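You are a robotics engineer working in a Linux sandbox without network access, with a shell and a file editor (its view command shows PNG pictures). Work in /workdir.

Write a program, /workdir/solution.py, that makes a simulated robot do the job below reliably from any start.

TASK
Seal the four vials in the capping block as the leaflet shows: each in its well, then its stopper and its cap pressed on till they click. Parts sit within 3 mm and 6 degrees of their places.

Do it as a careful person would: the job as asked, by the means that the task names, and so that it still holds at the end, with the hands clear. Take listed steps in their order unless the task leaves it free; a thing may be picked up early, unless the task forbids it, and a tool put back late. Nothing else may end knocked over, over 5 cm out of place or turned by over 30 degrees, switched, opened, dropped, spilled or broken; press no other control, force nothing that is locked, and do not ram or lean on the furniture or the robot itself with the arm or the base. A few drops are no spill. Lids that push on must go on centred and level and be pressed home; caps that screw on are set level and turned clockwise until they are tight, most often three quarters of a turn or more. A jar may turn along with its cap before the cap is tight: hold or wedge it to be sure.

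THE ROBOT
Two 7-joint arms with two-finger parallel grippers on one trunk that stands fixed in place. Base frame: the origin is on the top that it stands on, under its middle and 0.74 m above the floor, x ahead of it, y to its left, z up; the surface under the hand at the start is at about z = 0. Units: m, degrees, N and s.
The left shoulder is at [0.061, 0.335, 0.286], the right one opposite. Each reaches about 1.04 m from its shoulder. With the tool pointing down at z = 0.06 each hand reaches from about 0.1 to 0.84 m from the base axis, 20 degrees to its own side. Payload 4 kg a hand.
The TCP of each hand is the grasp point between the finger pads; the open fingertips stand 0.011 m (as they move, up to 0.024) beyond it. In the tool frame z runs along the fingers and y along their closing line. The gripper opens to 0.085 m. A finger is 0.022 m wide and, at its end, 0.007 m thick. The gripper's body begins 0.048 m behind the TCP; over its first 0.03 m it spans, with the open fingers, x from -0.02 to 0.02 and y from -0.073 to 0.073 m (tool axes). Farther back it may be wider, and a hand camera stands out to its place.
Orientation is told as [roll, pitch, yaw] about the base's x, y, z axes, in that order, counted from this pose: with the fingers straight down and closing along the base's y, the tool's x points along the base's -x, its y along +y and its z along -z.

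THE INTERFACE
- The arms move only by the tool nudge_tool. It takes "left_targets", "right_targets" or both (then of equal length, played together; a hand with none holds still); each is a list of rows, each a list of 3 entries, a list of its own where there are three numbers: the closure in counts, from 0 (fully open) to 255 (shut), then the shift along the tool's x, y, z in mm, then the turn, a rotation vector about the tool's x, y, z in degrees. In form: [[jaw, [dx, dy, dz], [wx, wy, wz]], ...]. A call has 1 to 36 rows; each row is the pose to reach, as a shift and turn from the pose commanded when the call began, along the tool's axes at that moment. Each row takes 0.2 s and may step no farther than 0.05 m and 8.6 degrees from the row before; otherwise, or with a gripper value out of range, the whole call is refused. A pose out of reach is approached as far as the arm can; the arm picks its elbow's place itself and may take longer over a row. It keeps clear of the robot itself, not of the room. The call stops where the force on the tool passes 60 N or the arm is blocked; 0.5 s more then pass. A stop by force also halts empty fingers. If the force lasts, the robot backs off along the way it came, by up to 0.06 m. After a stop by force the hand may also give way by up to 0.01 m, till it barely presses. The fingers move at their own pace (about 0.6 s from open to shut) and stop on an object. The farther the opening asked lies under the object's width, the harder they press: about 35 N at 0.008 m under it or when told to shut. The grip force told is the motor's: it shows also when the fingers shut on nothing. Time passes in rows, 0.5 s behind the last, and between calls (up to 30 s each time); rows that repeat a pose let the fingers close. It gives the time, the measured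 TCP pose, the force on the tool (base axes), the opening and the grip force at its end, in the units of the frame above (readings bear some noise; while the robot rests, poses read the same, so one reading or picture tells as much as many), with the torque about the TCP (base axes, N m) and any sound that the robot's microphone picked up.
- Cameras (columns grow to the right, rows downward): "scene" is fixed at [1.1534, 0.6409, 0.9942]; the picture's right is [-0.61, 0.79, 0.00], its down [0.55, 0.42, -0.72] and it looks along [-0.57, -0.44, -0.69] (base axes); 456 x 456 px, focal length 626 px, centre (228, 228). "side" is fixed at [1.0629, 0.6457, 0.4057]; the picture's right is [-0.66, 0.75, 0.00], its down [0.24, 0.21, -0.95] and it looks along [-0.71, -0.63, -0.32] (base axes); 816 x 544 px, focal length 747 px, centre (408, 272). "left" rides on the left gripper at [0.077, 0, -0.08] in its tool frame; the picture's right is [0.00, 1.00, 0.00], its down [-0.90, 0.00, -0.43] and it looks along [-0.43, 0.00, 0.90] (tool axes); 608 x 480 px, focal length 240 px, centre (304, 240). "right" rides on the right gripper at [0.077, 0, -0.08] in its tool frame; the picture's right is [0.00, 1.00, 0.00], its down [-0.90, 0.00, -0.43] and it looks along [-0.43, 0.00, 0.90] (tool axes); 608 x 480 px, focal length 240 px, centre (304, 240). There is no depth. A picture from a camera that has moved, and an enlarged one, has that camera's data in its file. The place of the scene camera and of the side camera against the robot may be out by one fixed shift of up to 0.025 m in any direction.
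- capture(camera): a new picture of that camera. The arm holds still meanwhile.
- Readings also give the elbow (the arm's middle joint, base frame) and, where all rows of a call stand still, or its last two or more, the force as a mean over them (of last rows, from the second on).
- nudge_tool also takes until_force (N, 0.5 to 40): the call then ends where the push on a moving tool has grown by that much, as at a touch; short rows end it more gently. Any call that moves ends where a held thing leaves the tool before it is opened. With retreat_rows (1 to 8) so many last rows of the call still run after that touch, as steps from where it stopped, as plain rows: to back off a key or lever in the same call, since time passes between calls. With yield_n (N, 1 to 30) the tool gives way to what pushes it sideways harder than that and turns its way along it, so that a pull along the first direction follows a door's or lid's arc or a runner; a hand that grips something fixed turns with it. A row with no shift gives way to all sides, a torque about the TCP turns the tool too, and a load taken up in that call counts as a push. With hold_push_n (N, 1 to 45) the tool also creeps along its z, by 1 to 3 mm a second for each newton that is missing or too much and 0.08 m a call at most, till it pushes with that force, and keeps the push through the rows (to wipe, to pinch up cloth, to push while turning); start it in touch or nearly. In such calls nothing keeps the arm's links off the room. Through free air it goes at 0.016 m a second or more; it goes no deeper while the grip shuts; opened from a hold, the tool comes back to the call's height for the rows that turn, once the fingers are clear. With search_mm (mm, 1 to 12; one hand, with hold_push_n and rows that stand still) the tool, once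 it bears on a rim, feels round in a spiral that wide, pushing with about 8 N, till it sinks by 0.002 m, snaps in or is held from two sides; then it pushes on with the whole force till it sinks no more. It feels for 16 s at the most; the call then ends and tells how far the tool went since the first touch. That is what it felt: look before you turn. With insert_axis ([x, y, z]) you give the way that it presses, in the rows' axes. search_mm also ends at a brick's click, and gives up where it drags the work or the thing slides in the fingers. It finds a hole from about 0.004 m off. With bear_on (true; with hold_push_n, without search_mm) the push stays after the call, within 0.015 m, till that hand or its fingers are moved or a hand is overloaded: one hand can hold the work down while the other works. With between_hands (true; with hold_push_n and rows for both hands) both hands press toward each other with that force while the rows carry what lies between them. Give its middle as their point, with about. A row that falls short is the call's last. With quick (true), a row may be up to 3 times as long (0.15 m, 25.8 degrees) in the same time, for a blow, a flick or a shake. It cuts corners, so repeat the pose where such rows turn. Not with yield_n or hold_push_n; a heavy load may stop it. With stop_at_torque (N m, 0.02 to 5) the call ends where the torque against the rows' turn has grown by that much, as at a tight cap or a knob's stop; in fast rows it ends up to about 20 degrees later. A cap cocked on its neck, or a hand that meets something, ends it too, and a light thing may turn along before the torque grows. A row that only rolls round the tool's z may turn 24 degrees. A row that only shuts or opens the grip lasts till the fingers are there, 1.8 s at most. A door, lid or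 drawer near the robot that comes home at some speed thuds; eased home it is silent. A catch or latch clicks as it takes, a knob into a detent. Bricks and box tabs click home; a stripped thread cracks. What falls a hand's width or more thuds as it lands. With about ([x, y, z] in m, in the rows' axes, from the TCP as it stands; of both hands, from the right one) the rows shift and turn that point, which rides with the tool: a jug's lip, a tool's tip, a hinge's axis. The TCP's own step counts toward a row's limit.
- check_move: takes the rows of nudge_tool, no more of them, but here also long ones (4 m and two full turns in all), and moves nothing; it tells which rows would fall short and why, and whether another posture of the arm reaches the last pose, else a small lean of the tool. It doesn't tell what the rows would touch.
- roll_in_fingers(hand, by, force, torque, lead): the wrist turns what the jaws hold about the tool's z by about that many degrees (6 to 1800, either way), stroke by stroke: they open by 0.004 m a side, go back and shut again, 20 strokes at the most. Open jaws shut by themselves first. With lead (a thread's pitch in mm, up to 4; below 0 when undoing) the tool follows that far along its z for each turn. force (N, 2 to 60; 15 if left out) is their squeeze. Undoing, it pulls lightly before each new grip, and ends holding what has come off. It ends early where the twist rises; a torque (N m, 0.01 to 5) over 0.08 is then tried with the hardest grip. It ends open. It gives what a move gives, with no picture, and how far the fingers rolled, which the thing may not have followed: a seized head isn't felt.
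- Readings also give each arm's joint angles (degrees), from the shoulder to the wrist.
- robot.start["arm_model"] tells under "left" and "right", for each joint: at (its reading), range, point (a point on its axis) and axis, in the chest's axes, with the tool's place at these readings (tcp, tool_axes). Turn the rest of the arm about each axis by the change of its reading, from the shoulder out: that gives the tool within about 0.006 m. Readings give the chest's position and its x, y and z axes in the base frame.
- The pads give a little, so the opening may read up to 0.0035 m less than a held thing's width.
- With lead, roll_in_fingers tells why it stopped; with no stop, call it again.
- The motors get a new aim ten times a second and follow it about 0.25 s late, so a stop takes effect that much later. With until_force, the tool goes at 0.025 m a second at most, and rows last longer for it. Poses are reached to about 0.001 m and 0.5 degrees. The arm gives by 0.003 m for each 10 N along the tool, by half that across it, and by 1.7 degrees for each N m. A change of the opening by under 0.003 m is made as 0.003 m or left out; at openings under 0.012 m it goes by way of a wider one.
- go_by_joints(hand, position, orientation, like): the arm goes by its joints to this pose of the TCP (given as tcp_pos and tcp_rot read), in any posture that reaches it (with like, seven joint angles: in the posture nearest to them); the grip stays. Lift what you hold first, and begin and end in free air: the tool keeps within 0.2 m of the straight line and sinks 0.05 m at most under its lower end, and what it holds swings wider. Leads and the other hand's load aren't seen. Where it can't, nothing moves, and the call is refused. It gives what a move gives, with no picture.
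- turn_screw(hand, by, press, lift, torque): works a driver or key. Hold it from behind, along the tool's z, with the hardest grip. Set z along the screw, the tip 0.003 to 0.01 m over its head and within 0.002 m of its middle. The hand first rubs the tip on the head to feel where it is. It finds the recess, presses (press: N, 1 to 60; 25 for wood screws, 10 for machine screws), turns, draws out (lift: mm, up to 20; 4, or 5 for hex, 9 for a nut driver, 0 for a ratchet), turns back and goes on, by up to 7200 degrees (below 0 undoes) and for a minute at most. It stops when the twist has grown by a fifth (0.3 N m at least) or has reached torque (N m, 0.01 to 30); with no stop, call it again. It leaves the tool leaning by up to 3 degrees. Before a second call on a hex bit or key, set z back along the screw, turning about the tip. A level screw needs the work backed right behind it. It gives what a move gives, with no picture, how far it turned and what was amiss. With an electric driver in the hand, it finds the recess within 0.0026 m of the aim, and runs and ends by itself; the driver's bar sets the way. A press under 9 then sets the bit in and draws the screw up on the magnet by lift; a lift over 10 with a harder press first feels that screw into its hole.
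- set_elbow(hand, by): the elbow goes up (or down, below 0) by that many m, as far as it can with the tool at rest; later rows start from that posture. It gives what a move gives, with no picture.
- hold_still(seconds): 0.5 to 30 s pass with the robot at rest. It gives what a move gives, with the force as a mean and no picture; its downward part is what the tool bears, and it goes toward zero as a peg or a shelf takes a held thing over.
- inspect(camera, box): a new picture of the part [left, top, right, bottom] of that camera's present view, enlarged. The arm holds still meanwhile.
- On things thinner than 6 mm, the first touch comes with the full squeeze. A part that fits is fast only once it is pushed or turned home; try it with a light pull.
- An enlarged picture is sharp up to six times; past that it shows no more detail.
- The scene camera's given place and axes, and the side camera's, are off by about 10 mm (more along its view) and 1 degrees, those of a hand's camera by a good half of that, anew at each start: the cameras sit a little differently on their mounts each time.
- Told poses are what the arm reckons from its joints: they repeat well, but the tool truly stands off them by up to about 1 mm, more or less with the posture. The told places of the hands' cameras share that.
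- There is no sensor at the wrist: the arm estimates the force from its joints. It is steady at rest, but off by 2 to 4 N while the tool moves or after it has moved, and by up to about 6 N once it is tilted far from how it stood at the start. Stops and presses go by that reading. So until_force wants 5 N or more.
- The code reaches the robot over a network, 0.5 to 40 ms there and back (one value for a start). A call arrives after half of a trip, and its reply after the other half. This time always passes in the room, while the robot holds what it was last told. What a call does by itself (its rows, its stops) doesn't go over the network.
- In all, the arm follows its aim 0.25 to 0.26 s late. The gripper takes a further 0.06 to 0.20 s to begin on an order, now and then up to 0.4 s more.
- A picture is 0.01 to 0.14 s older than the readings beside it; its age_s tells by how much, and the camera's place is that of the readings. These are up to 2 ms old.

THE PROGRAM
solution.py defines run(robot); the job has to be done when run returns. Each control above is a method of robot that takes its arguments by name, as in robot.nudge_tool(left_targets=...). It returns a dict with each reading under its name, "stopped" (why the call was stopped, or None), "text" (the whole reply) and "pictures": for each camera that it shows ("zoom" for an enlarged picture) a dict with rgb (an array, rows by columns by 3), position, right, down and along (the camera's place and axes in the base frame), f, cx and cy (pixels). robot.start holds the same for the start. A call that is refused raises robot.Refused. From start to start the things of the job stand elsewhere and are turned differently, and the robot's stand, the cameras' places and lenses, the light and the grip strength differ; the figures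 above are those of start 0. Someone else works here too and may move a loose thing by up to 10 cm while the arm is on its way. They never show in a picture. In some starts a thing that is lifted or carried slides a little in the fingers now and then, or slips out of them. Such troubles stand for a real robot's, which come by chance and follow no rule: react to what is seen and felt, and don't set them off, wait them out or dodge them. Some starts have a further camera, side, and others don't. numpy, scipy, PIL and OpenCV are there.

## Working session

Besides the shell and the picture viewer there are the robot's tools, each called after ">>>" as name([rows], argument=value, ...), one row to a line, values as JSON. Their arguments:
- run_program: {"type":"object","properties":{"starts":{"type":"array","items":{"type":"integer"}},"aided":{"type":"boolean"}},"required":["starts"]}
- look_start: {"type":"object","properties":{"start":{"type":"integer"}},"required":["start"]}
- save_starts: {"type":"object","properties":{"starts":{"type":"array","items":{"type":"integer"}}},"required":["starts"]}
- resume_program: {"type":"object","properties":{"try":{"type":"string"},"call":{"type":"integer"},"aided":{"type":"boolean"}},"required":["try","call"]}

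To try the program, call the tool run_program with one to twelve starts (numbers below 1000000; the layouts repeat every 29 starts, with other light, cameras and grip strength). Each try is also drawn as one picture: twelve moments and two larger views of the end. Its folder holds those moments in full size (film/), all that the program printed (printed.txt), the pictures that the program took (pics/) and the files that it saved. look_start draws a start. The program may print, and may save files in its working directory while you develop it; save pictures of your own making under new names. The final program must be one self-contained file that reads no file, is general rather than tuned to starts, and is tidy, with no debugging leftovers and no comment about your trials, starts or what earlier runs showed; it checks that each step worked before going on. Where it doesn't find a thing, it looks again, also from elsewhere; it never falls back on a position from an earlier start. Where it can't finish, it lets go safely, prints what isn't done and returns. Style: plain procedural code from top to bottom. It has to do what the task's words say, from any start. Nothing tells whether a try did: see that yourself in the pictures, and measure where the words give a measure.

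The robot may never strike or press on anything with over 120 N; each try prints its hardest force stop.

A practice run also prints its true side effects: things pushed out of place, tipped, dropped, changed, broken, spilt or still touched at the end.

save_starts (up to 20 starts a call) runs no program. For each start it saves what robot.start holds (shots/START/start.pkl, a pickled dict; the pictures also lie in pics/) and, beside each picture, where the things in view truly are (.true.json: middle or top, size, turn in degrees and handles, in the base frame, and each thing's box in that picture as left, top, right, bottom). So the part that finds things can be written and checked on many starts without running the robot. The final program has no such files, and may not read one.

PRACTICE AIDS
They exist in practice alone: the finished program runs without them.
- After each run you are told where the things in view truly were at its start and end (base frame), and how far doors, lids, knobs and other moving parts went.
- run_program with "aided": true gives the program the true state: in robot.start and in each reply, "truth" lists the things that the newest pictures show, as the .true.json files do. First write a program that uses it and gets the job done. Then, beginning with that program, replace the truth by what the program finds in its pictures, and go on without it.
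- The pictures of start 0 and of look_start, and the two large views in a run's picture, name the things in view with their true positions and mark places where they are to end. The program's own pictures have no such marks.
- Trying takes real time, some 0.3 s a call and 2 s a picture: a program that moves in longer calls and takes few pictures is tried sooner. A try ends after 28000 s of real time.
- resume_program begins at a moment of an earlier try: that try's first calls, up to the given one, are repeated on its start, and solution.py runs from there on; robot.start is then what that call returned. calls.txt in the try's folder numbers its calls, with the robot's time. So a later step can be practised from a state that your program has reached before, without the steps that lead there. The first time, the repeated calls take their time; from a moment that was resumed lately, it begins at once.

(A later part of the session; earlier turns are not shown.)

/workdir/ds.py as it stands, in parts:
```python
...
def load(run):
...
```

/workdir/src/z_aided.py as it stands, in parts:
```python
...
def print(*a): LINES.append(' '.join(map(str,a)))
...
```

```bash
cd /workdir && cat src/c_move.py src/d_see.py
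```

```text
# ---------------------------------------------------------------- moving

def tool(hand):
    """The measured place and axes of a hand's TCP."""
    reading = state['reading']
    turn = Rotation.from_euler('xyz', reading[hand + '_tcp_rot'], degrees=True).as_matrix()
    return np.array(reading[hand + '_tcp_pos']), turn @ TOOL_DOWN


def width(hand):
    return state['reading'][hand + '_grip_width']


def adopt_measured_pose(hand):
    place, axes = tool(hand)
    upright = axes @ TOOL_DOWN
    yaw = np.degrees(np.arctan2(-upright[0, 1], upright[1, 1]))
    tilt = np.degrees(np.arctan2(-upright[2, 0], upright[2, 2]))
    state['aim'][hand], state['pose'][hand] = (place, axes), np.r_[place, yaw, tilt]


def miss(hand, pose):
    """By how many metres and degrees a hand is off a pose."""
    place, axes = tool(hand)
    return np.linalg.norm(place - pose[:3]), np.degrees(Rotation.from_matrix(axes.T @ axes_of(pose)).magnitude())


def rows_for(hand, poses):
    place, axes = state['aim'][hand]
    jaw = int(round(255 * (1 - state['opening'][hand] / 0.085)))
    shifts = 1000 * (poses[:, :3] - place) @ axes
    turns = Rotation.from_matrix(axes.T @ axes_of(poses)).as_rotvec(degrees=True)
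    for k in range(1, len(turns)):
        if np.linalg.norm(turns[k] - turns[k - 1]) > 180:
            turns[k] *= 1 - 360 / np.linalg.norm(turns[k])
    return [[jaw, shift.tolist(), turn.tolist()] for shift, turn in zip(shifts, turns)]


def paced(hand, poses, step=0.04):
    """A path cut into rows that are short enough for the tool and for each joint."""
    poses = poses.copy()
    poses[:, 3] = np.unwrap(poses[:, 3], period=360)
    d = np.diff(poses, axis=0)
    effort = np.maximum.reduce([np.linalg.norm(d[:, :3], axis=1) / step, np.hypot(d[:, 3], d[:, 4]) / 8,
                                np.abs(wrap(np.diff(posture(hand, poses)[0], axis=0))).max(1) / 10])
    total = np.r_[0, np.cumsum(effort + 1e-9)]
    marks = np.linspace(0, total[-1], int(np.ceil(total[-1])) + 1)[1:]
    return np.stack([np.interp(marks, total, column) for column in poses.T], 1)


def send(robot, hand, poses, **options):
    """One call through the poses. Tells whether it ran to its end."""
    reply = robot.nudge_tool(**{hand + '_targets': rows_for(hand, poses)}, **options)
    state['reading'] = reply
    state['clicks'] += 'snap' in str(reply.get('heard'))
    goal, goal_axes = poses[-1], axes_of(poses[-1])
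    place, axes = tool(hand)
    off, turned = miss(hand, goal)
    whole = not reply['stopped'] and off < 0.008 and turned < 3
    log('send', hand, goal, len(poses), options, reply)
    if whole:
        # Rows count from the commanded pose, which is not told: keep its estimate near what is measured.
        trust = 0 if options else 0.4
        turn = Rotation.from_rotvec(trust * Rotation.from_matrix(axes @ goal_axes.T).as_rotvec()).as_matrix()
        state['aim'][hand], state['pose'][hand] = (goal[:3] + trust * (place - goal[:3]), turn @ goal_axes), goal
    elif options and turned < 3:
        state['aim'][hand], state['pose'][hand] = (place, goal_axes), np.r_[place, goal[3:]]
    else:
        adopt_measured_pose(hand)
    return whole


def follow(robot, hand, poses, step=0.04, **options):
    rows = paced(hand, poses, step)
    return all(send(robot, hand, part, **options) for part in np.array_split(rows, int(np.ceil(len(rows) / 21))))


def shift_to(robot, hand, pose, step=0.04, **options):
    start = state['pose'][hand].copy()
    start[3] = pose[3] + wrap(start[3] - pose[3])
    return follow(robot, hand, line(start, pose, 8), step, **options)


def set_fingers(robot, hand, opening):
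    state['opening'][hand] = opening
    send(robot, hand, state['pose'][hand][None])


def controller_accepts(robot, hand, poses):
    rows = paced(hand, poses)
    rows = rows[np.unique(np.linspace(0, len(rows) - 1, 30).round().astype(int))]
    text = robot.check_move(**{hand + '_targets': rows_for(hand, rows)})['text']
    log('check', hand, text)
    return 'fall short' not in text


def keep_elbow_up(robot, hand):
    planned = posture(hand, state['pose'][hand])[1]
    if np.linalg.norm(planned - state['reading'][hand + '_elbow']) > 0.09:
        state['reading'] = robot.set_elbow(hand=hand, by=0.2)
        log('elbow', hand, planned, state['reading'])


def travel(robot, hand, goal, opening=None, onward=()):
    """Go to a pose by the best clear route on which the onward poses stay in reach. Tells whether it arrived."""
    if opening is not None:
        state['opening'][hand] = opening
    for _ in range(3):
        room = max(state['opening'][hand], width(hand))
        ways = routes(hand, state['pose'][hand], goal, room, state['load'][hand])[:4]
        way = next((w for _, w in ways if controller_accepts(robot, hand, np.array([*w, *onward]))), None)
        if way is None:
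            return False
        arrived = follow(robot, hand, way)
        if state['load'][hand] and not holds(hand):
            return False
        keep_elbow_up(robot, hand)
        if arrived:
            return True
    return False


def take_turn(robot, hand):
    """Park the other arm, so that this one has the bench to itself."""
    idle = other(hand)
    if miss(idle, parking(idle))[0] > 0.02 and not travel(robot, idle, parking(idle), 0):
        raise Stuck('the %s arm found no way to its parking place' % idle)
    state['active'] = hand



# ---------------------------------------------------------------- seeing

def snapshot(robot, hand):
    picture = robot.capture(camera=hand)['pictures'][hand]
    log('shot', hand, picture)
    return view_of(hand, picture)


def view_of(hand, picture):
    rgb = cv2.GaussianBlur(picture['rgb'].astype(np.float32), (0, 0), 0.6)
    return dict(hand=hand, colours=np.log(rgb + 12), place=np.array(picture['position'], float), f=picture['f'],
                axes=np.stack([picture[axis] for axis in ('right', 'down', 'along')], 1).astype(float),
                centre=np.array([picture['cx'], picture['cy']]) - 0.5)


def camera(view):
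    """The place, axes and focal length of a view's camera, corrected for how it sits on its mount."""
    mount = state['mount'][view['hand']]
    return (view['place'] + view['axes'] @ mount[:3], view['axes'] @ cv2.Rodrigues(mount[3:6])[0],
            view['f'] * (1 + mount[6]))


def project(view, points):
    place, axes, f = camera(view)
    d = (points - place) @ axes
    return view['centre'] + f * d[..., :2] / np.maximum(d[..., 2:], 0.01)


def on_level(view, pixel, z):
    """Where the ray through a pixel meets a level plane."""
    place, axes, f = camera(view)
    ray = axes @ np.r_[(pixel - view['centre']) / f, 1]
    return place[:2] + ray[:2] * (z - place[2]) / ray[2]


def in_sight(view, points):
    """Whether points lie in the picture, and not in the wedge that the gripper fills."""
    u, v = np.moveaxis((project(view, points) - view['centre']) / view['centre'], -1, 0)
    return (np.abs(u) < 0.97) & (v > -0.96) & (v < 0.17 + 0.55 * np.abs(u))


def sample(view, points):
    """The log colours that are seen at points in the room."""
    pixels = project(view, points).reshape(-1, 2).T[::-1]
    channels = [ndimage.map_coordinates(view['colours'][..., k], pixels, order=1, mode='nearest') for k in range(3)]
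    return np.stack(channels, -1).reshape(points.shape)


def spokes(count):
    return turn_z((np.arange(count) + 0.5) * 360 / count)[..., 0]


def outline(view, circles, centre, count=48):
    """Points and outward normals of the edges that a round thing shows to a view."""
    points, normals = [], []
    for radius, z, half in circles:
        ring = centre + radius * spokes(count) + z * UP
        shown = np.sign(np.sum((camera(view)[0] - ring) * spokes(count), 1)) != -half
        points.append(ring[shown])
        normals.append(spokes(count)[shown])
    return np.concatenate(points), np.concatenate(normals)


def edge_strength(view, points, normals):
    """How strongly the colour changes across each point of an outline, from 0 to 1."""
    across = 0.7 * normals * np.linalg.norm(points - view['place'], axis=-1, keepdims=True) / view['f']
    change = np.linalg.norm(sample(view, points + across) - sample(view, points - across), axis=-1)
    return change / (change + 0.3)


def best_shift(view, points, normals, reach, ways=np.eye(3)[:2]):
    """The shift along two ways that lays an outline best on the edges in a view, and how well it then lies."""
    shift, step = np.zeros(3), min(reach / 3, 0.6 * np.linalg.norm(points[0] - view['place']) / view['f'])
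    for _ in range(3):
        ticks = np.arange(-np.ceil(reach / step), np.ceil(reach / step) + 1) * step
        shifts = shift + np.stack(np.meshgrid(ticks, ticks), -1).reshape(-1, 2) @ ways
        fit = edge_strength(view, points + shifts[:, None], normals).mean(1)
        shift, reach, step = shifts[fit.argmax()], step, step / 3
    return shift, fit.max()


def pinpoint(view, kind, at, reach, rest=0.0):
    """The exact [x, y] of a thing that stands at the height rest near a place, and how well its edges fit."""
    shift, fit = best_shift(view, *outline(view, LOOKS[kind]['edges'], np.r_[at, rest]), reach)
    return at + shift[:2], fit


def round_patches(view, look):
    """The places on the bench where a view shows a round patch of a look's size and trait."""
    place, axes, f = camera(view)
    cell, size = max(place[2], 0.2) / 220, 640
    corner = place[:2] + 0.25 * place[2] * axes[:2, 2] / np.hypot(*axes[:2, 2]) - size * cell / 2
    lens = np.array([[f, 0, view['centre'][0]], [0, f, view['centre'][1]], [0, 0, 1]])
    trait, pad = view['colours'] @ look['trait'].astype(np.float32), int(0.04 / cell) + 1
    rings = []
    for radius, z in (look['on'], *look['off']):
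        plane = np.stack([[0, cell, 0], [cell, 0, 0], np.r_[corner, z] - place], 1)
        plan = cv2.warpPerspective(trait, lens @ axes.T @ plane, (size, size), borderMode=cv2.BORDER_REPLICATE,
                                   flags=cv2.INTER_LINEAR | cv2.WARP_INVERSE_MAP)
        offsets = np.rint(radius * spokes(16)[:, :2] / cell).astype(int) + pad
        rings.append([plan[i:size - 2 * pad + i, j:size - 2 * pad + j] for i, j in offsets])
    beside = np.maximum if look.get('hollow') else np.minimum
    score = sum(np.clip(on - beside(a, b), 0, 1) for on, a, b in zip(*rings)) / 16
    score = cv2.GaussianBlur(score, (0, 0), 0.0015 / cell)
    peaks = np.argwhere((score > look['least']) & (score == ndimage.maximum_filter(score, int(0.03 / cell))))
    return corner + (peaks + pad) * cell


def has_colours(view, kind, at, rest=0.0):
    """Whether what stands at a place is coloured as a kind of thing, against a plain ground."""
    look, centre = LOOKS[kind], np.r_[at, rest]
    radius, z = look['on']
    on = sample(view, centre + z * UP + (radius if look.get('hollow') else radius - 0.002) * spokes(16))
    wide = max(circle[0] for circle in look['edges']) + 0.012
    around = np.median(sample(view, outline(view, ((wide, 0, NEAR), (wide, z, FAR)), centre, 24)[0]), 0)
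    colour = np.median(on, 0)
    r, g, b = np.exp(colour)
    found = dict(red=colour @ RED, hue=(g - b) / max(r - b, 1), shade=(colour - around) @ PALE)
    return (all(look[name][0] < value < look[name][1] for name, value in found.items())
            and np.std(on @ PALE) < look['mottle'] and abs(around @ BLUE) < 0.25 and around @ PALE > 3.9)


def spot(view, kinds):
    """Sightings of things of these kinds that stand on the bench."""
    sightings = []
    for kind in kinds:
        z, found = LOOKS[kind]['edges'][0][1], []
        for at in round_patches(view, LOOKS[kind]):
            if in_sight(view, np.r_[at, z]) and has_colours(view, kind, at):
                at, fit = pinpoint(view, kind, at, 0.012 if kind == 'amber vial' else 0.005)
                if fit > 0.42 and has_colours(view, kind, at) and all(np.hypot(*(at - a)) > 0.02 for a in found):
                    found.append(at)
                    blur = 0.0003 + 0.002 * np.sum((np.r_[at, z] - view['place']) ** 2) / (view['place'][2] - z)
                    sightings.append(dict(view=view, kind=kind, z=z, pixel=project(view, np.r_[at, z]), blur=blur))
    return sightings


def places_of(sightings):
    """Where each sighting puts its thing, and their weighted mean."""
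    places = np.array([on_level(s['view'], s['pixel'], s['z']) for s in sightings])
    return places, np.average(places, 0, [s['blur'] ** -2 for s in sightings])


def gather(sightings, tolerance):
    """Sightings grouped by the thing that they show, the best attested first."""
    groups = []
    for sighting in sorted(sightings, key=lambda s: s['blur']):
        at = places_of([sighting])[1]
        fitting = [g for g in groups if g['kind'] == sighting['kind'] and np.hypot(*(g['at'] - at)) < tolerance
                   and all(s['view'] is not sighting['view'] for s in g['seen'])]
        if not fitting:
            groups.append(dict(kind=sighting['kind'], at=at, seen=[]))
        group = min(fitting or groups[-1:], key=lambda g: np.hypot(*(g['at'] - at)))
        group['seen'].append(sighting)
        group['at'] = places_of(group['seen'])[1]
    return sorted(groups, key=lambda g: -sum(s['blur'] ** -0.5 for s in g['seen']))


def block_among(groups):
    """The [x, y, yaw] of the block that fits the rings best, and which group is which well's ring."""
    rings, best = [g for g in groups if g['kind'].endswith('ring')], (None, {})
    for a, b in itertools.permutations(rings, 2):
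        along = (b['at'] - a['at']) / max(np.hypot(*(b['at'] - a['at'])), 1e-6)
        for offset, _ in WELLS[:2]:
            centre = a['at'] - offset * along
            wells = {index: g for index, (x, ring) in enumerate(WELLS) for g in rings[::-1]
                     if g['kind'] == ring + ' ring' and np.hypot(*(centre + x * along - g['at'])) < 0.012}
            if len(wells) > 1 and sum(len(g['seen']) for g in wells.values()) > sum(len(g['seen']) for g in best[1].values()):
                along, centre = np.polyfit([WELLS[index][0] for index in wells], [g['at'] for g in wells.values()], 1)
                best = np.r_[centre, np.degrees(np.arctan2(along[1], along[0]))], wells
                along = along / np.hypot(*along)
    return best


def calibrate(hands, sightings, tolerances):
    """Find how the cameras of these hands sit, so that their views agree and the wells lie their pitch apart."""
    for tolerance in tolerances:
        groups = gather([s for s in sightings if s['view']['hand'] in hands], tolerance)
        wells = block_among(groups)[1]

        def misfit(mounts):
            state['mount'].update(zip(hands, mounts.reshape(-1, 7) * MOUNT_PLAY))
            errors = [mounts]
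            for group in groups:
                places, group['at'] = places_of(group['seen'])
                errors += [(place - group['at']) / s['blur'] * 2 for place, s in zip(places, group['seen'])]
            errors += [[(np.hypot(*(wells[i]['at'] - wells[j]['at'])) - abs(WELLS[i][0] - WELLS[j][0])) / 0.0003]
                       for i, j in itertools.combinations(wells, 2)]
            return np.concatenate(errors)

        start = np.concatenate([state['mount'][hand] / MOUNT_PLAY for hand in hands])
        misfit(least_squares(misfit, start, loss='soft_l1', max_nfev=25).x)
```

```bash
cd /workdir && cat src/e_job.py src/y_log.py build.sh
```

```text
# ---------------------------------------------------------------- finding things

def missing_kinds():
    """The kinds of which fewer parts are known on the bench than the wells still need."""
    kinds = []
    for kind, part in PARTS.items():
        needed = sum(ring == part['ring'] and done <= stage_of(kind) for (_, ring), done in zip(WELLS, state['done']))
        known = sum(thing['kind'] == kind for thing in state['parts'] + [*filter(None, state['load'].values())])
        kinds += [kind] * (needed - known)
    return kinds


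def add_part(kind, at):
    state['parts'].append(dict(kind=kind, at=at, barred=set(), cost=None))
    state['ground'].append(at)
    state['area'] = ConvexHull(state['ground']).equations


def remove_part(part):
    state['parts'] = [p for p in state['parts'] if p is not part]


def take_stock(sightings):
    """Enter the block and the missing parts where several views agree on them. Tells whether all is known."""
    groups = [g for g in gather(sightings, 0.008) if len(g['seen']) > 1]
    block, wells = block_among(groups)
    if len(wells) > 2:
        if state['block'] is not None:
            block[2] = state['block'][2] + wrap(2 * (block[2] - state['block'][2])) / 2
        state['block'], state['block lost'] = block, False
        state['ground'] += [block[:2] + turn_z(block[2])[:2, :2] @ (BLOCK_HALF * corner)
                            for corner in itertools.product((-1, 1), repeat=2)]
        state['area'] = ConvexHull(state['ground']).equations
    if state['block lost']:
        return False
    for group in groups:
        apart = all(np.hypot(*(group['at'] - p['at'])) > 0.028 for p in state['parts'])
        if group['kind'] in missing_kinds() and apart and gap_to_block(np.r_[group['at'], 0]) > 0.008:
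            add_part(group['kind'], group['at'])
    log('stock', state['block'], [(p['kind'], p['at']) for p in state['parts']], missing_kinds())
    return not missing_kinds()


def turned_views(robot, hand, swing, out, z=HIGH_Z):
    """Views from one place over the bench, with the hand turned all the way round."""
    sense = 1 if to_polar(hand, state['pose'][hand])[3] > 0 else -1
    for turn in sense * np.arange(150, -151, -60):
        if travel(robot, hand, from_polar(hand, [swing, out, z, turn, 0]), None if state['load'][hand] else 0):
            yield snapshot(robot, hand)


def lookouts(stops, near):
    """The stops of both hands as (hand, swing, distance), the nearest to a place first."""
    found = [(hand, swing * SIDE[hand], out) for hand in HANDS for swing, out in stops]
    return sorted(found, key=lambda s: np.hypot(*(from_polar(s[0], [*s[1:], 0, 0, 0])[:2] - near)))


def survey(robot):
    """Find the block and the twelve parts, and learn from the same views how the cameras sit."""
    for hand in HANDS:
        shift_to(robot, hand, raised(state['pose'][hand], max(HIGH_Z - state['pose'][hand][2], 0.001)))
    for hand in 2 * sorted(HANDS, key=lambda h: -SIDE[h] * state['pose'][h][1]):
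        turn = 150 if to_polar(hand, state['pose'][hand])[3] > 0 else -150
        travel(robot, hand, from_polar(hand, [FIRST_STOP[0] * SIDE[hand], FIRST_STOP[1], HIGH_Z, turn, 0]), 0)
    state['overview'] = [view for hand in HANDS for view in turned_views(robot, hand, FIRST_STOP[0] * SIDE[hand], FIRST_STOP[1])]
    sightings = [s for view in state['overview'] for s in spot(view, LOOKS)]
    calibrate(HANDS, sightings, (0.035, 0.015, 0.008))
    centre = np.median([g['at'] for g in gather(sightings, 0.008) if len(g['seen']) > 1] or [[0.3, 0]], 0)
    for hand, swing, out in lookouts(OTHER_STOPS, centre):
        if take_stock(sightings):
            break
        take_turn(robot, hand)
        views = list(turned_views(robot, hand, swing, out))
        state['overview'] += views
        sightings += [s for view in views for s in spot(view, LOOKS)]
        calibrate(HANDS, sightings, (0.025, 0.012, 0.008))
        state.update(parts=[], ground=[np.zeros(2)], block=None)
        state['block lost'] = True
    else:
        if not take_stock(sightings):
            raise Stuck('not found: ' + ', '.join(missing_kinds() if state['block'] is not None else ['the block']))
    for hand in sorted(HANDS, key=lambda h: -np.hypot(*(BASE[h] - state['block'][:2]))):
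        tune_camera(robot, hand, sightings)


def tune_camera(robot, hand, sightings):
    """Refine a camera's mount from four close views of the block, each with the hand turned another way."""
    take_turn(robot, hand)
    sense = 1 if to_polar(hand, state['pose'][hand])[3] > 0 else -1
    places = [well_place(index) for index in range(4)] + [p['at'] for p in state['parts']]
    close = []
    for index, turn in enumerate(sense * np.array([135, 45, -45, -135])):
        polar = [[*to_polar(hand, np.r_[at, 0, 0, 0])[:2], z, turn + more, 0]
                 for at in places for z in (0.16, 0.21) for more in (-20, 0, 20)]
        poses = from_polar(hand, polar)
        cost = (risk(*survey_poses(hand, poses, 0), least=0.02) + 5 * poses[:, 2]
                + 8 * np.linalg.norm(poses[:, :2] - well_place((1, 0, 3, 2)[index]), axis=1))
        if np.isfinite(cost.min()) and travel(robot, hand, poses[cost.argmin()], 0):
            close += spot(snapshot(robot, hand), LOOKS)
    if close:
        calibrate((hand,), sightings + close, (0.012, 0.005))
    log('mount', hand, len(close), state['mount'][hand])


def search(robot, hand, near):
    """Look again for whatever has gone from its place: first from above that place, then from elsewhere."""
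    swing, out = to_polar(hand, np.r_[near, 0, 0, 0])[:2]
    stops = [(hand, swing, np.clip(out, 0.3, 0.55)), *lookouts((FIRST_STOP, *OTHER_STOPS), near)]
    sightings = []
    for looker, swing, out in stops:
        if state['load'][other(looker)]:
            continue
        take_turn(robot, looker)
        for view in turned_views(robot, looker, swing, out):
            sightings += spot(view, {*missing_kinds(), *(RING_KINDS if state['block lost'] else ())})
            if take_stock(sightings):
                return
    raise Stuck('not found again: ' + ', '.join(['the block'] if state['block lost'] else missing_kinds()))


def find_well(view, well):
    """The middle of a well as a close view shows it, or None if the block is not where it was."""
    shifts, weights = [], []
    for group in gather(spot(view, RING_KINDS), 0.005):
        for index, (offset, ring) in enumerate(WELLS):
            if group['kind'] == ring + ' ring' and np.hypot(*(group['at'] - well_place(index))) < 0.005:
                shifts.append(group['at'] - well_place(index))
                weights.append((0.05 / (0.05 + abs(offset - WELLS[well][0]))) ** 2)
    log('rings', np.array(shifts) * 1000, np.array(weights))
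    return well_place(well) + np.average(shifts, 0, weights) if shifts else None


def find_top(view, well, near):
    """The middle of the uppermost part in a well, or None if the view does not show that part there."""
    ring, stage = WELLS[well][1], state['done'][well] - 1
    kind = next(k for k, part in PARTS.items() if part['ring'] == ring and stage_of(k) == stage)
    at, fit = pinpoint(view, kind, near, 0.003, seat_of(kind)[0] - (0.001 if stage else 0))
    log('top', kind, (at - near) * 1000, fit)
    return at if fit > 0.4 and np.hypot(*(at - near)) < 0.0025 else None


# ---------------------------------------------------------------- taking and placing

def holds(hand):
    load = state['load'][hand]
    return load is not None and abs(width(hand) - open_for(load['kind'], 0)) < 0.004


def place_in_hand(view, hand):
    """By how much the held part seems to lie off its place in the hand, along the tool's x and y."""
    load, (place, axes) = state['load'][hand], tool(hand)
    ways = np.array([np.cross(UP, axes[:, 1]), axes[:, 1]]) * [[np.sign(-axes[2, 2])], [1]]
    shift, fit = best_shift(view, *outline(view, LOOKS[load['kind']]['edges'], place + axes @ load['foot']), 0.008, ways)
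    log('inhand', hand, ways @ shift * 1000, fit)
    return ways @ shift


def pick(robot, plan, poses):
    """From the look pose, take the part and lift it. Tells whether the hand now holds it."""
    hand, part, kind = plan['hand'], plan['part'], plan['part']['kind']
    others = [p['at'] for p in state['parts'] if p is not part]
    seen = [g['at'] for g in gather(spot(snapshot(robot, hand), [kind]), 0.005)
            if all(np.hypot(*(g['at'] - at)) > 0.02 for at in others) and gap_to_block(np.r_[g['at'], 0]) > 0.008]
    at = min(seen, key=lambda a: np.hypot(*(a - part['at'])), default=None)
    log('pick', kind, part['at'], at)
    if at is None or np.hypot(*(at - part['at'])) > 0.008:
        remove_part(part)
        return False
    part['at'] = at
    shift_to(robot, hand, stations(kind, at, 0, PARTS[kind]['height'], plan['take'], plan['tilt'])[1])
    view = snapshot(robot, hand)
    again, fit = pinpoint(view, kind, at, 0.003)
    log('again', (again - at) * 1000, fit, has_colours(view, kind, again))
    remove_part(part)
    if fit < 0.3 or np.hypot(*(again - at)) > 0.0025:
        return False
    _, above, down = stations(kind, at, 0, PARTS[kind]['height'], plan['take'], plan['tilt'])
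    shift_to(robot, hand, down, 0.006, until_force=12)
    if miss(hand, down)[0] < 0.003:
        set_fingers(robot, hand, open_for(kind, -0.004))
        place, axes = tool(hand)
        state['load'][hand] = dict(kind=kind, foot=(np.r_[at, 0] - place) @ axes * [1, 0, 1])
    if holds(hand):
        state['load'][hand]['seems'] = place_in_hand(snapshot(robot, hand), hand)
        shift_to(robot, hand, above, 0.012)
    if not holds(hand):
        let_go(robot, hand, kind, above)
    return holds(hand)


def let_go(robot, hand, kind, clear):
    """Open the fingers and rise straight to the height of a clear pose."""
    state['load'][hand] = None
    set_fingers(robot, hand, max(open_for(kind, 0.005), width(hand)))
    shift_to(robot, hand, raised(state['pose'][hand], max(clear[2] - state['pose'][hand][2], 0.001)), 0.02)


def lower(robot, hand, at, seat):
    """Lower the held part till it bears. Tells how far its foot then is above the seat's floor."""
    foot, (yaw, tilt) = state['load'][hand]['foot'], state['pose'][hand][3:]
    down = pose_with(np.r_[at, seat[0]], foot, yaw, tilt)
    shift_to(robot, hand, raised(down, seat[1] - seat[0] + 0.008))
    if holds(hand):
        shift_to(robot, hand, raised(down, -0.0015), 0.004, until_force=7)
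    place, axes = tool(hand)
    log('lower', hand, ((place + axes @ foot)[2] - seat[0]) * 1000)
    return (place + axes @ foot)[2] - seat[0]


def carry(robot, plan, at, seat):
    """Bring the held part to the look pose over a place, at the planned yaw or else another."""
    hand, kind = plan['hand'], state['load'][plan['hand']]['kind']
    ways = approaches(hand, kind, at, *seat, plan['tilt'], 0.005)
    planned = [yaw for _, yaw in ways if abs(wrap(yaw - plan['put'])) < 1]
    for yaw in planned + [yaw for _, yaw in ways[::3][:5]]:
        look, above, down = stations(kind, at, *seat, yaw, plan['tilt'])
        if travel(robot, hand, look, None, (above, down)) or not holds(hand):
            return holds(hand)
    return False


def set_on_bench(robot, plan, at):
    """Set the held part down on the bench. Tells whether it stands there."""
    hand, kind = plan['hand'], state['load'][plan['hand']]['kind']
    if not carry(robot, plan, at, (0, PARTS[kind]['height'])):
        return False
    look = state['pose'][hand]
    lower(robot, hand, at, (0, 0.01))
    if not holds(hand):
        return False
    let_go(robot, hand, kind, look)
    add_part(kind, at)
    return True


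def set_in_well(robot, plan):
    """Set the held part in its place in a well and let go of it. Tells whether it sits there."""
    hand, well, seat = plan['hand'], plan['well'], plan['seat']
    load = state['load'][hand]
    for _ in range(4):
        if not carry(robot, plan, well_place(well), seat):
            return False
        look, view = state['pose'][hand], snapshot(robot, hand)
        at = find_well(view, well)
        if at is None:
            state['block lost'] = True
            search(robot, hand, state['block'][:2])
            continue
        state['block'][:2] += at - well_place(well)
        top = find_top(view, well, at) if state['done'][well] else None
        at = at if top is None else top
        seems = place_in_hand(view, hand)
        if np.hypot(*(seems - load['seems'])) > 0.0025:
            log('SLID', seems - load['seems'])
        height = lower(robot, hand, at, seat)
        if not holds(hand):
            return False
        if height < 0.003:
            state['clicks'] = 0
            let_go(robot, hand, load['kind'], look)
            plan['target'] = at
            return True
        shift_to(robot, hand, look, 0.02)
    return False


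def press(robot, plan):
    """Press a stopper or a cap home with the shut fingertips. Tells whether it clicked."""
    hand, kind = plan['hand'], plan['part']['kind']
    look, top = state['pose'][hand], plan['seat'][0] + PARTS[kind]['height']
    tip = np.array([-0.011 * np.sign(plan['tilt']), 0, fingertip(0)])
    touch = pose_with(np.r_[plan['target'], top], tip, *look[3:])
    set_fingers(robot, hand, 0)
    for force in (26, 34, 40):
        shift_to(robot, hand, raised(touch, 0.005))
        shift_to(robot, hand, raised(touch, -0.03), 0.003, until_force=force)
        log('pressed', hand, (state['pose'][hand][2] - touch[2]) * 1000, state['clicks'])
        if state['clicks']:
            break
    shift_to(robot, hand, look, 0.02)
    return state['clicks'] > 0


def perform(robot, plan):
    """Carry out one transfer. Tells whether it got as far as the part, so that the plans have to be made anew."""
    hand, part, well = plan['hand'], plan['part'], plan['well']
    take, put, ways = carries(plan)
    if not ways:
        return False
    log('plan', part['kind'], part['at'], well, hand, plan['tilt'], plan['take'], plan['put'], plan['cost'], plan['target'])
    take_turn(robot, hand)
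    if not travel(robot, hand, take[0], open_for(part['kind'], 0.008), take[1:]):
        return False
    if not any(controller_accepts(robot, hand, np.array([take[0], *way, *put])) for way in ways[:3]):
        return False
    if not pick(robot, plan, take):
        search(robot, hand, part['at'])
    elif set_on_bench(robot, plan, plan['target']) if well is None else set_in_well(robot, plan):
        if well is not None:
            state['done'][well] += 1
            if stage_of(part['kind']) and not press(robot, plan):
                state['done'][well] -= 1
                raise Stuck('the %s did not click' % part['kind'])
            find_top(snapshot(robot, hand), well, plan['target'])
    elif holds(hand) and set_on_bench(robot, dict(plan, put=plan['take']), part['at']):
        state['parts'][-1]['barred'] = part['barred'] | {(hand, plan['tilt'])}
    elif holds(hand):
        raise Stuck('no way to set the %s down' % part['kind'])
    else:
        place = tool(hand)[0]
        let_go(robot, hand, part['kind'], raised(state['pose'][hand], 0.03))
        search(robot, hand, place[:2])
    return True


def plans():
    """All that could be done next, the most pressing first: awkward parts are moved while there is room."""
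    for part in state['parts']:
        if part['cost'] is None:
            part['cost'] = cost_in_its_turn(part, part['at'])
        if part['cost'] > 4.5:
            yield from [t for t in relays(part) if t['cost'] < part['cost']][:8]
    due = [part for part in state['parts'] if stage_of(part['kind']) == min(state['done'])]
    yield from sorted((t for part in due for t in deliveries(part)), key=lambda t: t['cost'])[:40]
    yield from sorted((t for part in due for t in relays(part)), key=lambda t: t['cost'])[:40]


def withdraw(robot):
    """Set down whatever is still held, and take both hands clear."""
    for hand in HANDS:
        if holds(hand):
            kind, start = state['load'][hand]['kind'], state['pose'][hand]
            shift_to(robot, hand, raised(start, -start[2]), 0.005, until_force=7)
            let_go(robot, hand, kind, start)
        state['load'][hand] = None
    for hand in sorted(HANDS, key=lambda h: h != state['active']):
        if miss(hand, parking(hand))[0] > 0.02:
            travel(robot, hand, parking(hand))


def run(robot):
    state.update(reading=robot.start, aim={}, pose={}, active=None, clicks=0, opening=dict.fromkeys(HANDS, 0.085),
                 load=dict.fromkeys(HANDS), mount=dict.fromkeys(HANDS, np.zeros(7)),
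                 block=None, parts=[], done=[0] * 4, ground=[np.zeros(2)])
    state['block lost'] = True
    for hand in HANDS:
        adopt_measured_pose(hand)
    try:
        survey(robot)
        for _ in range(40):
            if min(state['done']) == len(ROLES):
                break
            if not any(perform(robot, plan) for plan in plans()):
                raise Stuck('no way to bring a %s to its well' % ROLES[min(state['done'])])
    except (Stuck, robot.Refused) as trouble:
        print('Stopped:', trouble)
    withdraw(robot)
    for number, done in enumerate(state['done'], 1):
        if done < len(ROLES):
            print('Not done in well %d: %s' % (number, ', '.join(ROLES[done:])))
    if min(state['done']) == len(ROLES):
        print('All four vials are sealed.')


import pickle,traceback,time
NAME={'large clear vial':'clear vial','small amber vial':'amber vial','orange vial stopper':'orange stopper','black vial stopper':'black stopper','blue vial cap':'blue cap','red vial cap':'red cap'}
REC=[]; LINES=[]; TRUTH=[None]
np.set_printoptions(precision=3,suppress=True,linewidth=250)
def fmt(x):
    if isinstance(x,(float,np.floating)): return '%.2f'%x
    if isinstance(x,(list,tuple)): return '['+' '.join(fmt(y) for y in x)+']'
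    if isinstance(x,np.ndarray): return np.array2string(x,precision=3 if x.size and np.abs(x).max()<1 else 2).replace('\n','')
    return str(x)
def log(kind,*a):
    if kind=='send':
        hand,pose,n,opt,r=a; p,ax=tool(hand); q=posture(hand,pose)
        LINES.append('%6.1f %s n%d %s -> %s err %s F%s w%.4f g%.0f elb%.3f %s %s'%(r['time_s'],hand[0],n,opt or '',pose.round(3),((p-pose[:3])*1000).round(1),r[hand+'_contact_force'],r[hand+'_grip_width'],r[hand+'_gripper_force'],np.linalg.norm(q[1]-r[hand+'_elbow']),r['stopped'] or '',r.get('heard') or ''))
    elif kind=='check':
        if 'fall short' in a[1]: LINES.append('   check '+a[1][a[1].find('('):][:120])
    elif kind=='elbow': LINES.append('   elbow '+fmt([a[1],a[2][a[0]+'_elbow']]))
    elif kind=='shot':
        h=a[0]; LINES.append('   shot %d'%len(REC))
        REC.append(dict(hand=h,tool=tool(h),width=width(h),truth=TRUTH[0],pos=a[1]['position'],poses=dict(state['pose']),done=list(state['done']),mount=dict(state['mount']),load=state['load'][h] and dict(state['load'][h]),block=None if state['block'] is None else state['block'].copy(),parts=[(p['kind'],p['at']) for p in state['parts']]))
    else:
        s=''
        if kind=='inhand' and TRUTH[0]:
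            L=state['load'][a[0]]; pl,ax=tool(a[0]); c=[t for t in TRUTH[0] if NAME.get(t['name'])==L['kind']]
            if c:
                t=min(c,key=lambda t:np.linalg.norm(t['centre']-pl)); s=' TRUE %s tilt %s'%((((t['centre']-PARTS[L['kind']]['height']/2*UP-pl)@ax-L['foot'])*1000).round(1),t['tilt'])
        if kind=='stock': a=(a[0],len(a[1]),a[2])+((a[1],) if len(a[1])==12 else ())
        LINES.append('  %s %s%s'%(kind.upper(),' '.join(fmt(x) for x in a),s))
_run=run
class Spy:
    def __init__(s,r): s.r=r
    def __getattr__(s,n): return getattr(s.r,n)
    def capture(s,**k):
        x=s.r.capture(**k); TRUTH[0]=x.get('truth'); return x
def run(robot):
    t0=time.process_time()
    try: _run(Spy(robot))
    except Exception:
        LINES.append(traceback.format_exc()); print(traceback.format_exc()[-700:])
    finally:
        LINES.append('cpu %.0f'%(time.process_time()-t0))
        pickle.dump(REC,open('rec.pkl','wb')); open('log.txt','w').write('\n'.join(LINES))
#!/bin/bash
cd /workdir
cat src/a_head.py src/a2.py src/b_plan.py src/c_move.py src/d_see.py src/e_job.py > v/full.py
if [ "$1" = final ]; then grep -v -E "^\s*log\(" v/full.py > solution.py; else cat v/full.py src/y_log.py > solution.py; fi
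python3 -c "import ast;ast.parse(open('solution.py').read())" && wc -l solution.py
```

```bash
cd /workdir && ls runs/019_start29; head -c 3000 runs/019_start29/calls.txt; echo; python3 -c "
import pickle
s=pickle.load(open('shots/0/start.pkl','rb'))
for h in ('left','right'):
    for j in s['arm_model'][h]['joints'] if 'joints' in s['arm_model'][h] else s['arm_model'][h]: print(h,j)
"
```

```text
calls.txt
film
film.png
log.txt
pics
printed.txt
rec.pkl
solution.py
1 1.3 s nudge_tool
2 2.0 s nudge_tool
3 2.2 s check_move
4 3.9 s nudge_tool
5 4.2 s check_move
6 6.1 s nudge_tool
7 7.7 s set_elbow
8 7.9 s check_move
9 8.6 s nudge_tool
10 8.9 s check_move
11 9.6 s nudge_tool
12 10.4 s set_elbow
13 10.7 s check_move
14 11.4 s nudge_tool
15 12.3 s set_elbow
16 12.3 s capture
17 12.6 s check_move
18 12.6 s check_move
19 12.6 s check_move
20 12.6 s check_move
21 12.9 s check_move
22 12.9 s check_move
23 12.9 s check_move
24 12.9 s check_move
25 13.1 s check_move
26 13.1 s check_move
27 13.1 s check_move
28 13.1 s check_move
29 13.4 s check_move
30 13.4 s check_move
31 13.4 s check_move
32 13.4 s check_move
33 13.7 s check_move
34 13.7 s check_move
35 13.7 s check_move
36 13.7 s check_move
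37 14.0 s check_move
38 14.7 s nudge_tool
39 14.7 s capture
40 14.9 s check_move
41 17.0 s nudge_tool
42 17.0 s capture
43 17.3 s check_move
44 19.4 s nudge_tool
45 19.4 s capture
46 19.7 s check_move
47 21.8 s nudge_tool
48 21.8 s capture
49 22.1 s check_move
50 24.2 s nudge_tool
51 24.2 s capture
52 24.5 s check_move
53 26.7 s nudge_tool
54 26.7 s capture
55 32.5 s check_move
56 37.2 s nudge_tool
57 37.5 s check_move
58 39.3 s nudge_tool
59 40.2 s set_elbow
60 40.2 s capture
61 40.6 s check_move
62 40.6 s check_move
63 40.6 s check_move
64 40.6 s check_move
65 40.9 s check_move
66 40.9 s check_move
67 40.9 s check_move
68 40.9 s check_move
69 41.2 s check_move
70 41.2 s check_move
71 41.2 s check_move
72 41.2 s check_move
73 41.5 s check_move
74 41.6 s check_move
75 41.6 s check_move
76 41.6 s check_move
77 41.8 s check_move
78 41.9 s check_move
79 41.9 s check_move
80 41.9 s check_move
81 43.0 s check_move
82 43.0 s check_move
83 43.1 s check_move
84 43.1 s check_move
85 43.3 s check_move
86 43.3 s check_move
87 43.3 s check_move
88 43.3 s check_move

left at
left range
left point
left axis
left slides
left tcp
left tool_axes
right at
right range
right point
right axis
right slides
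right tcp
right tool_axes
```

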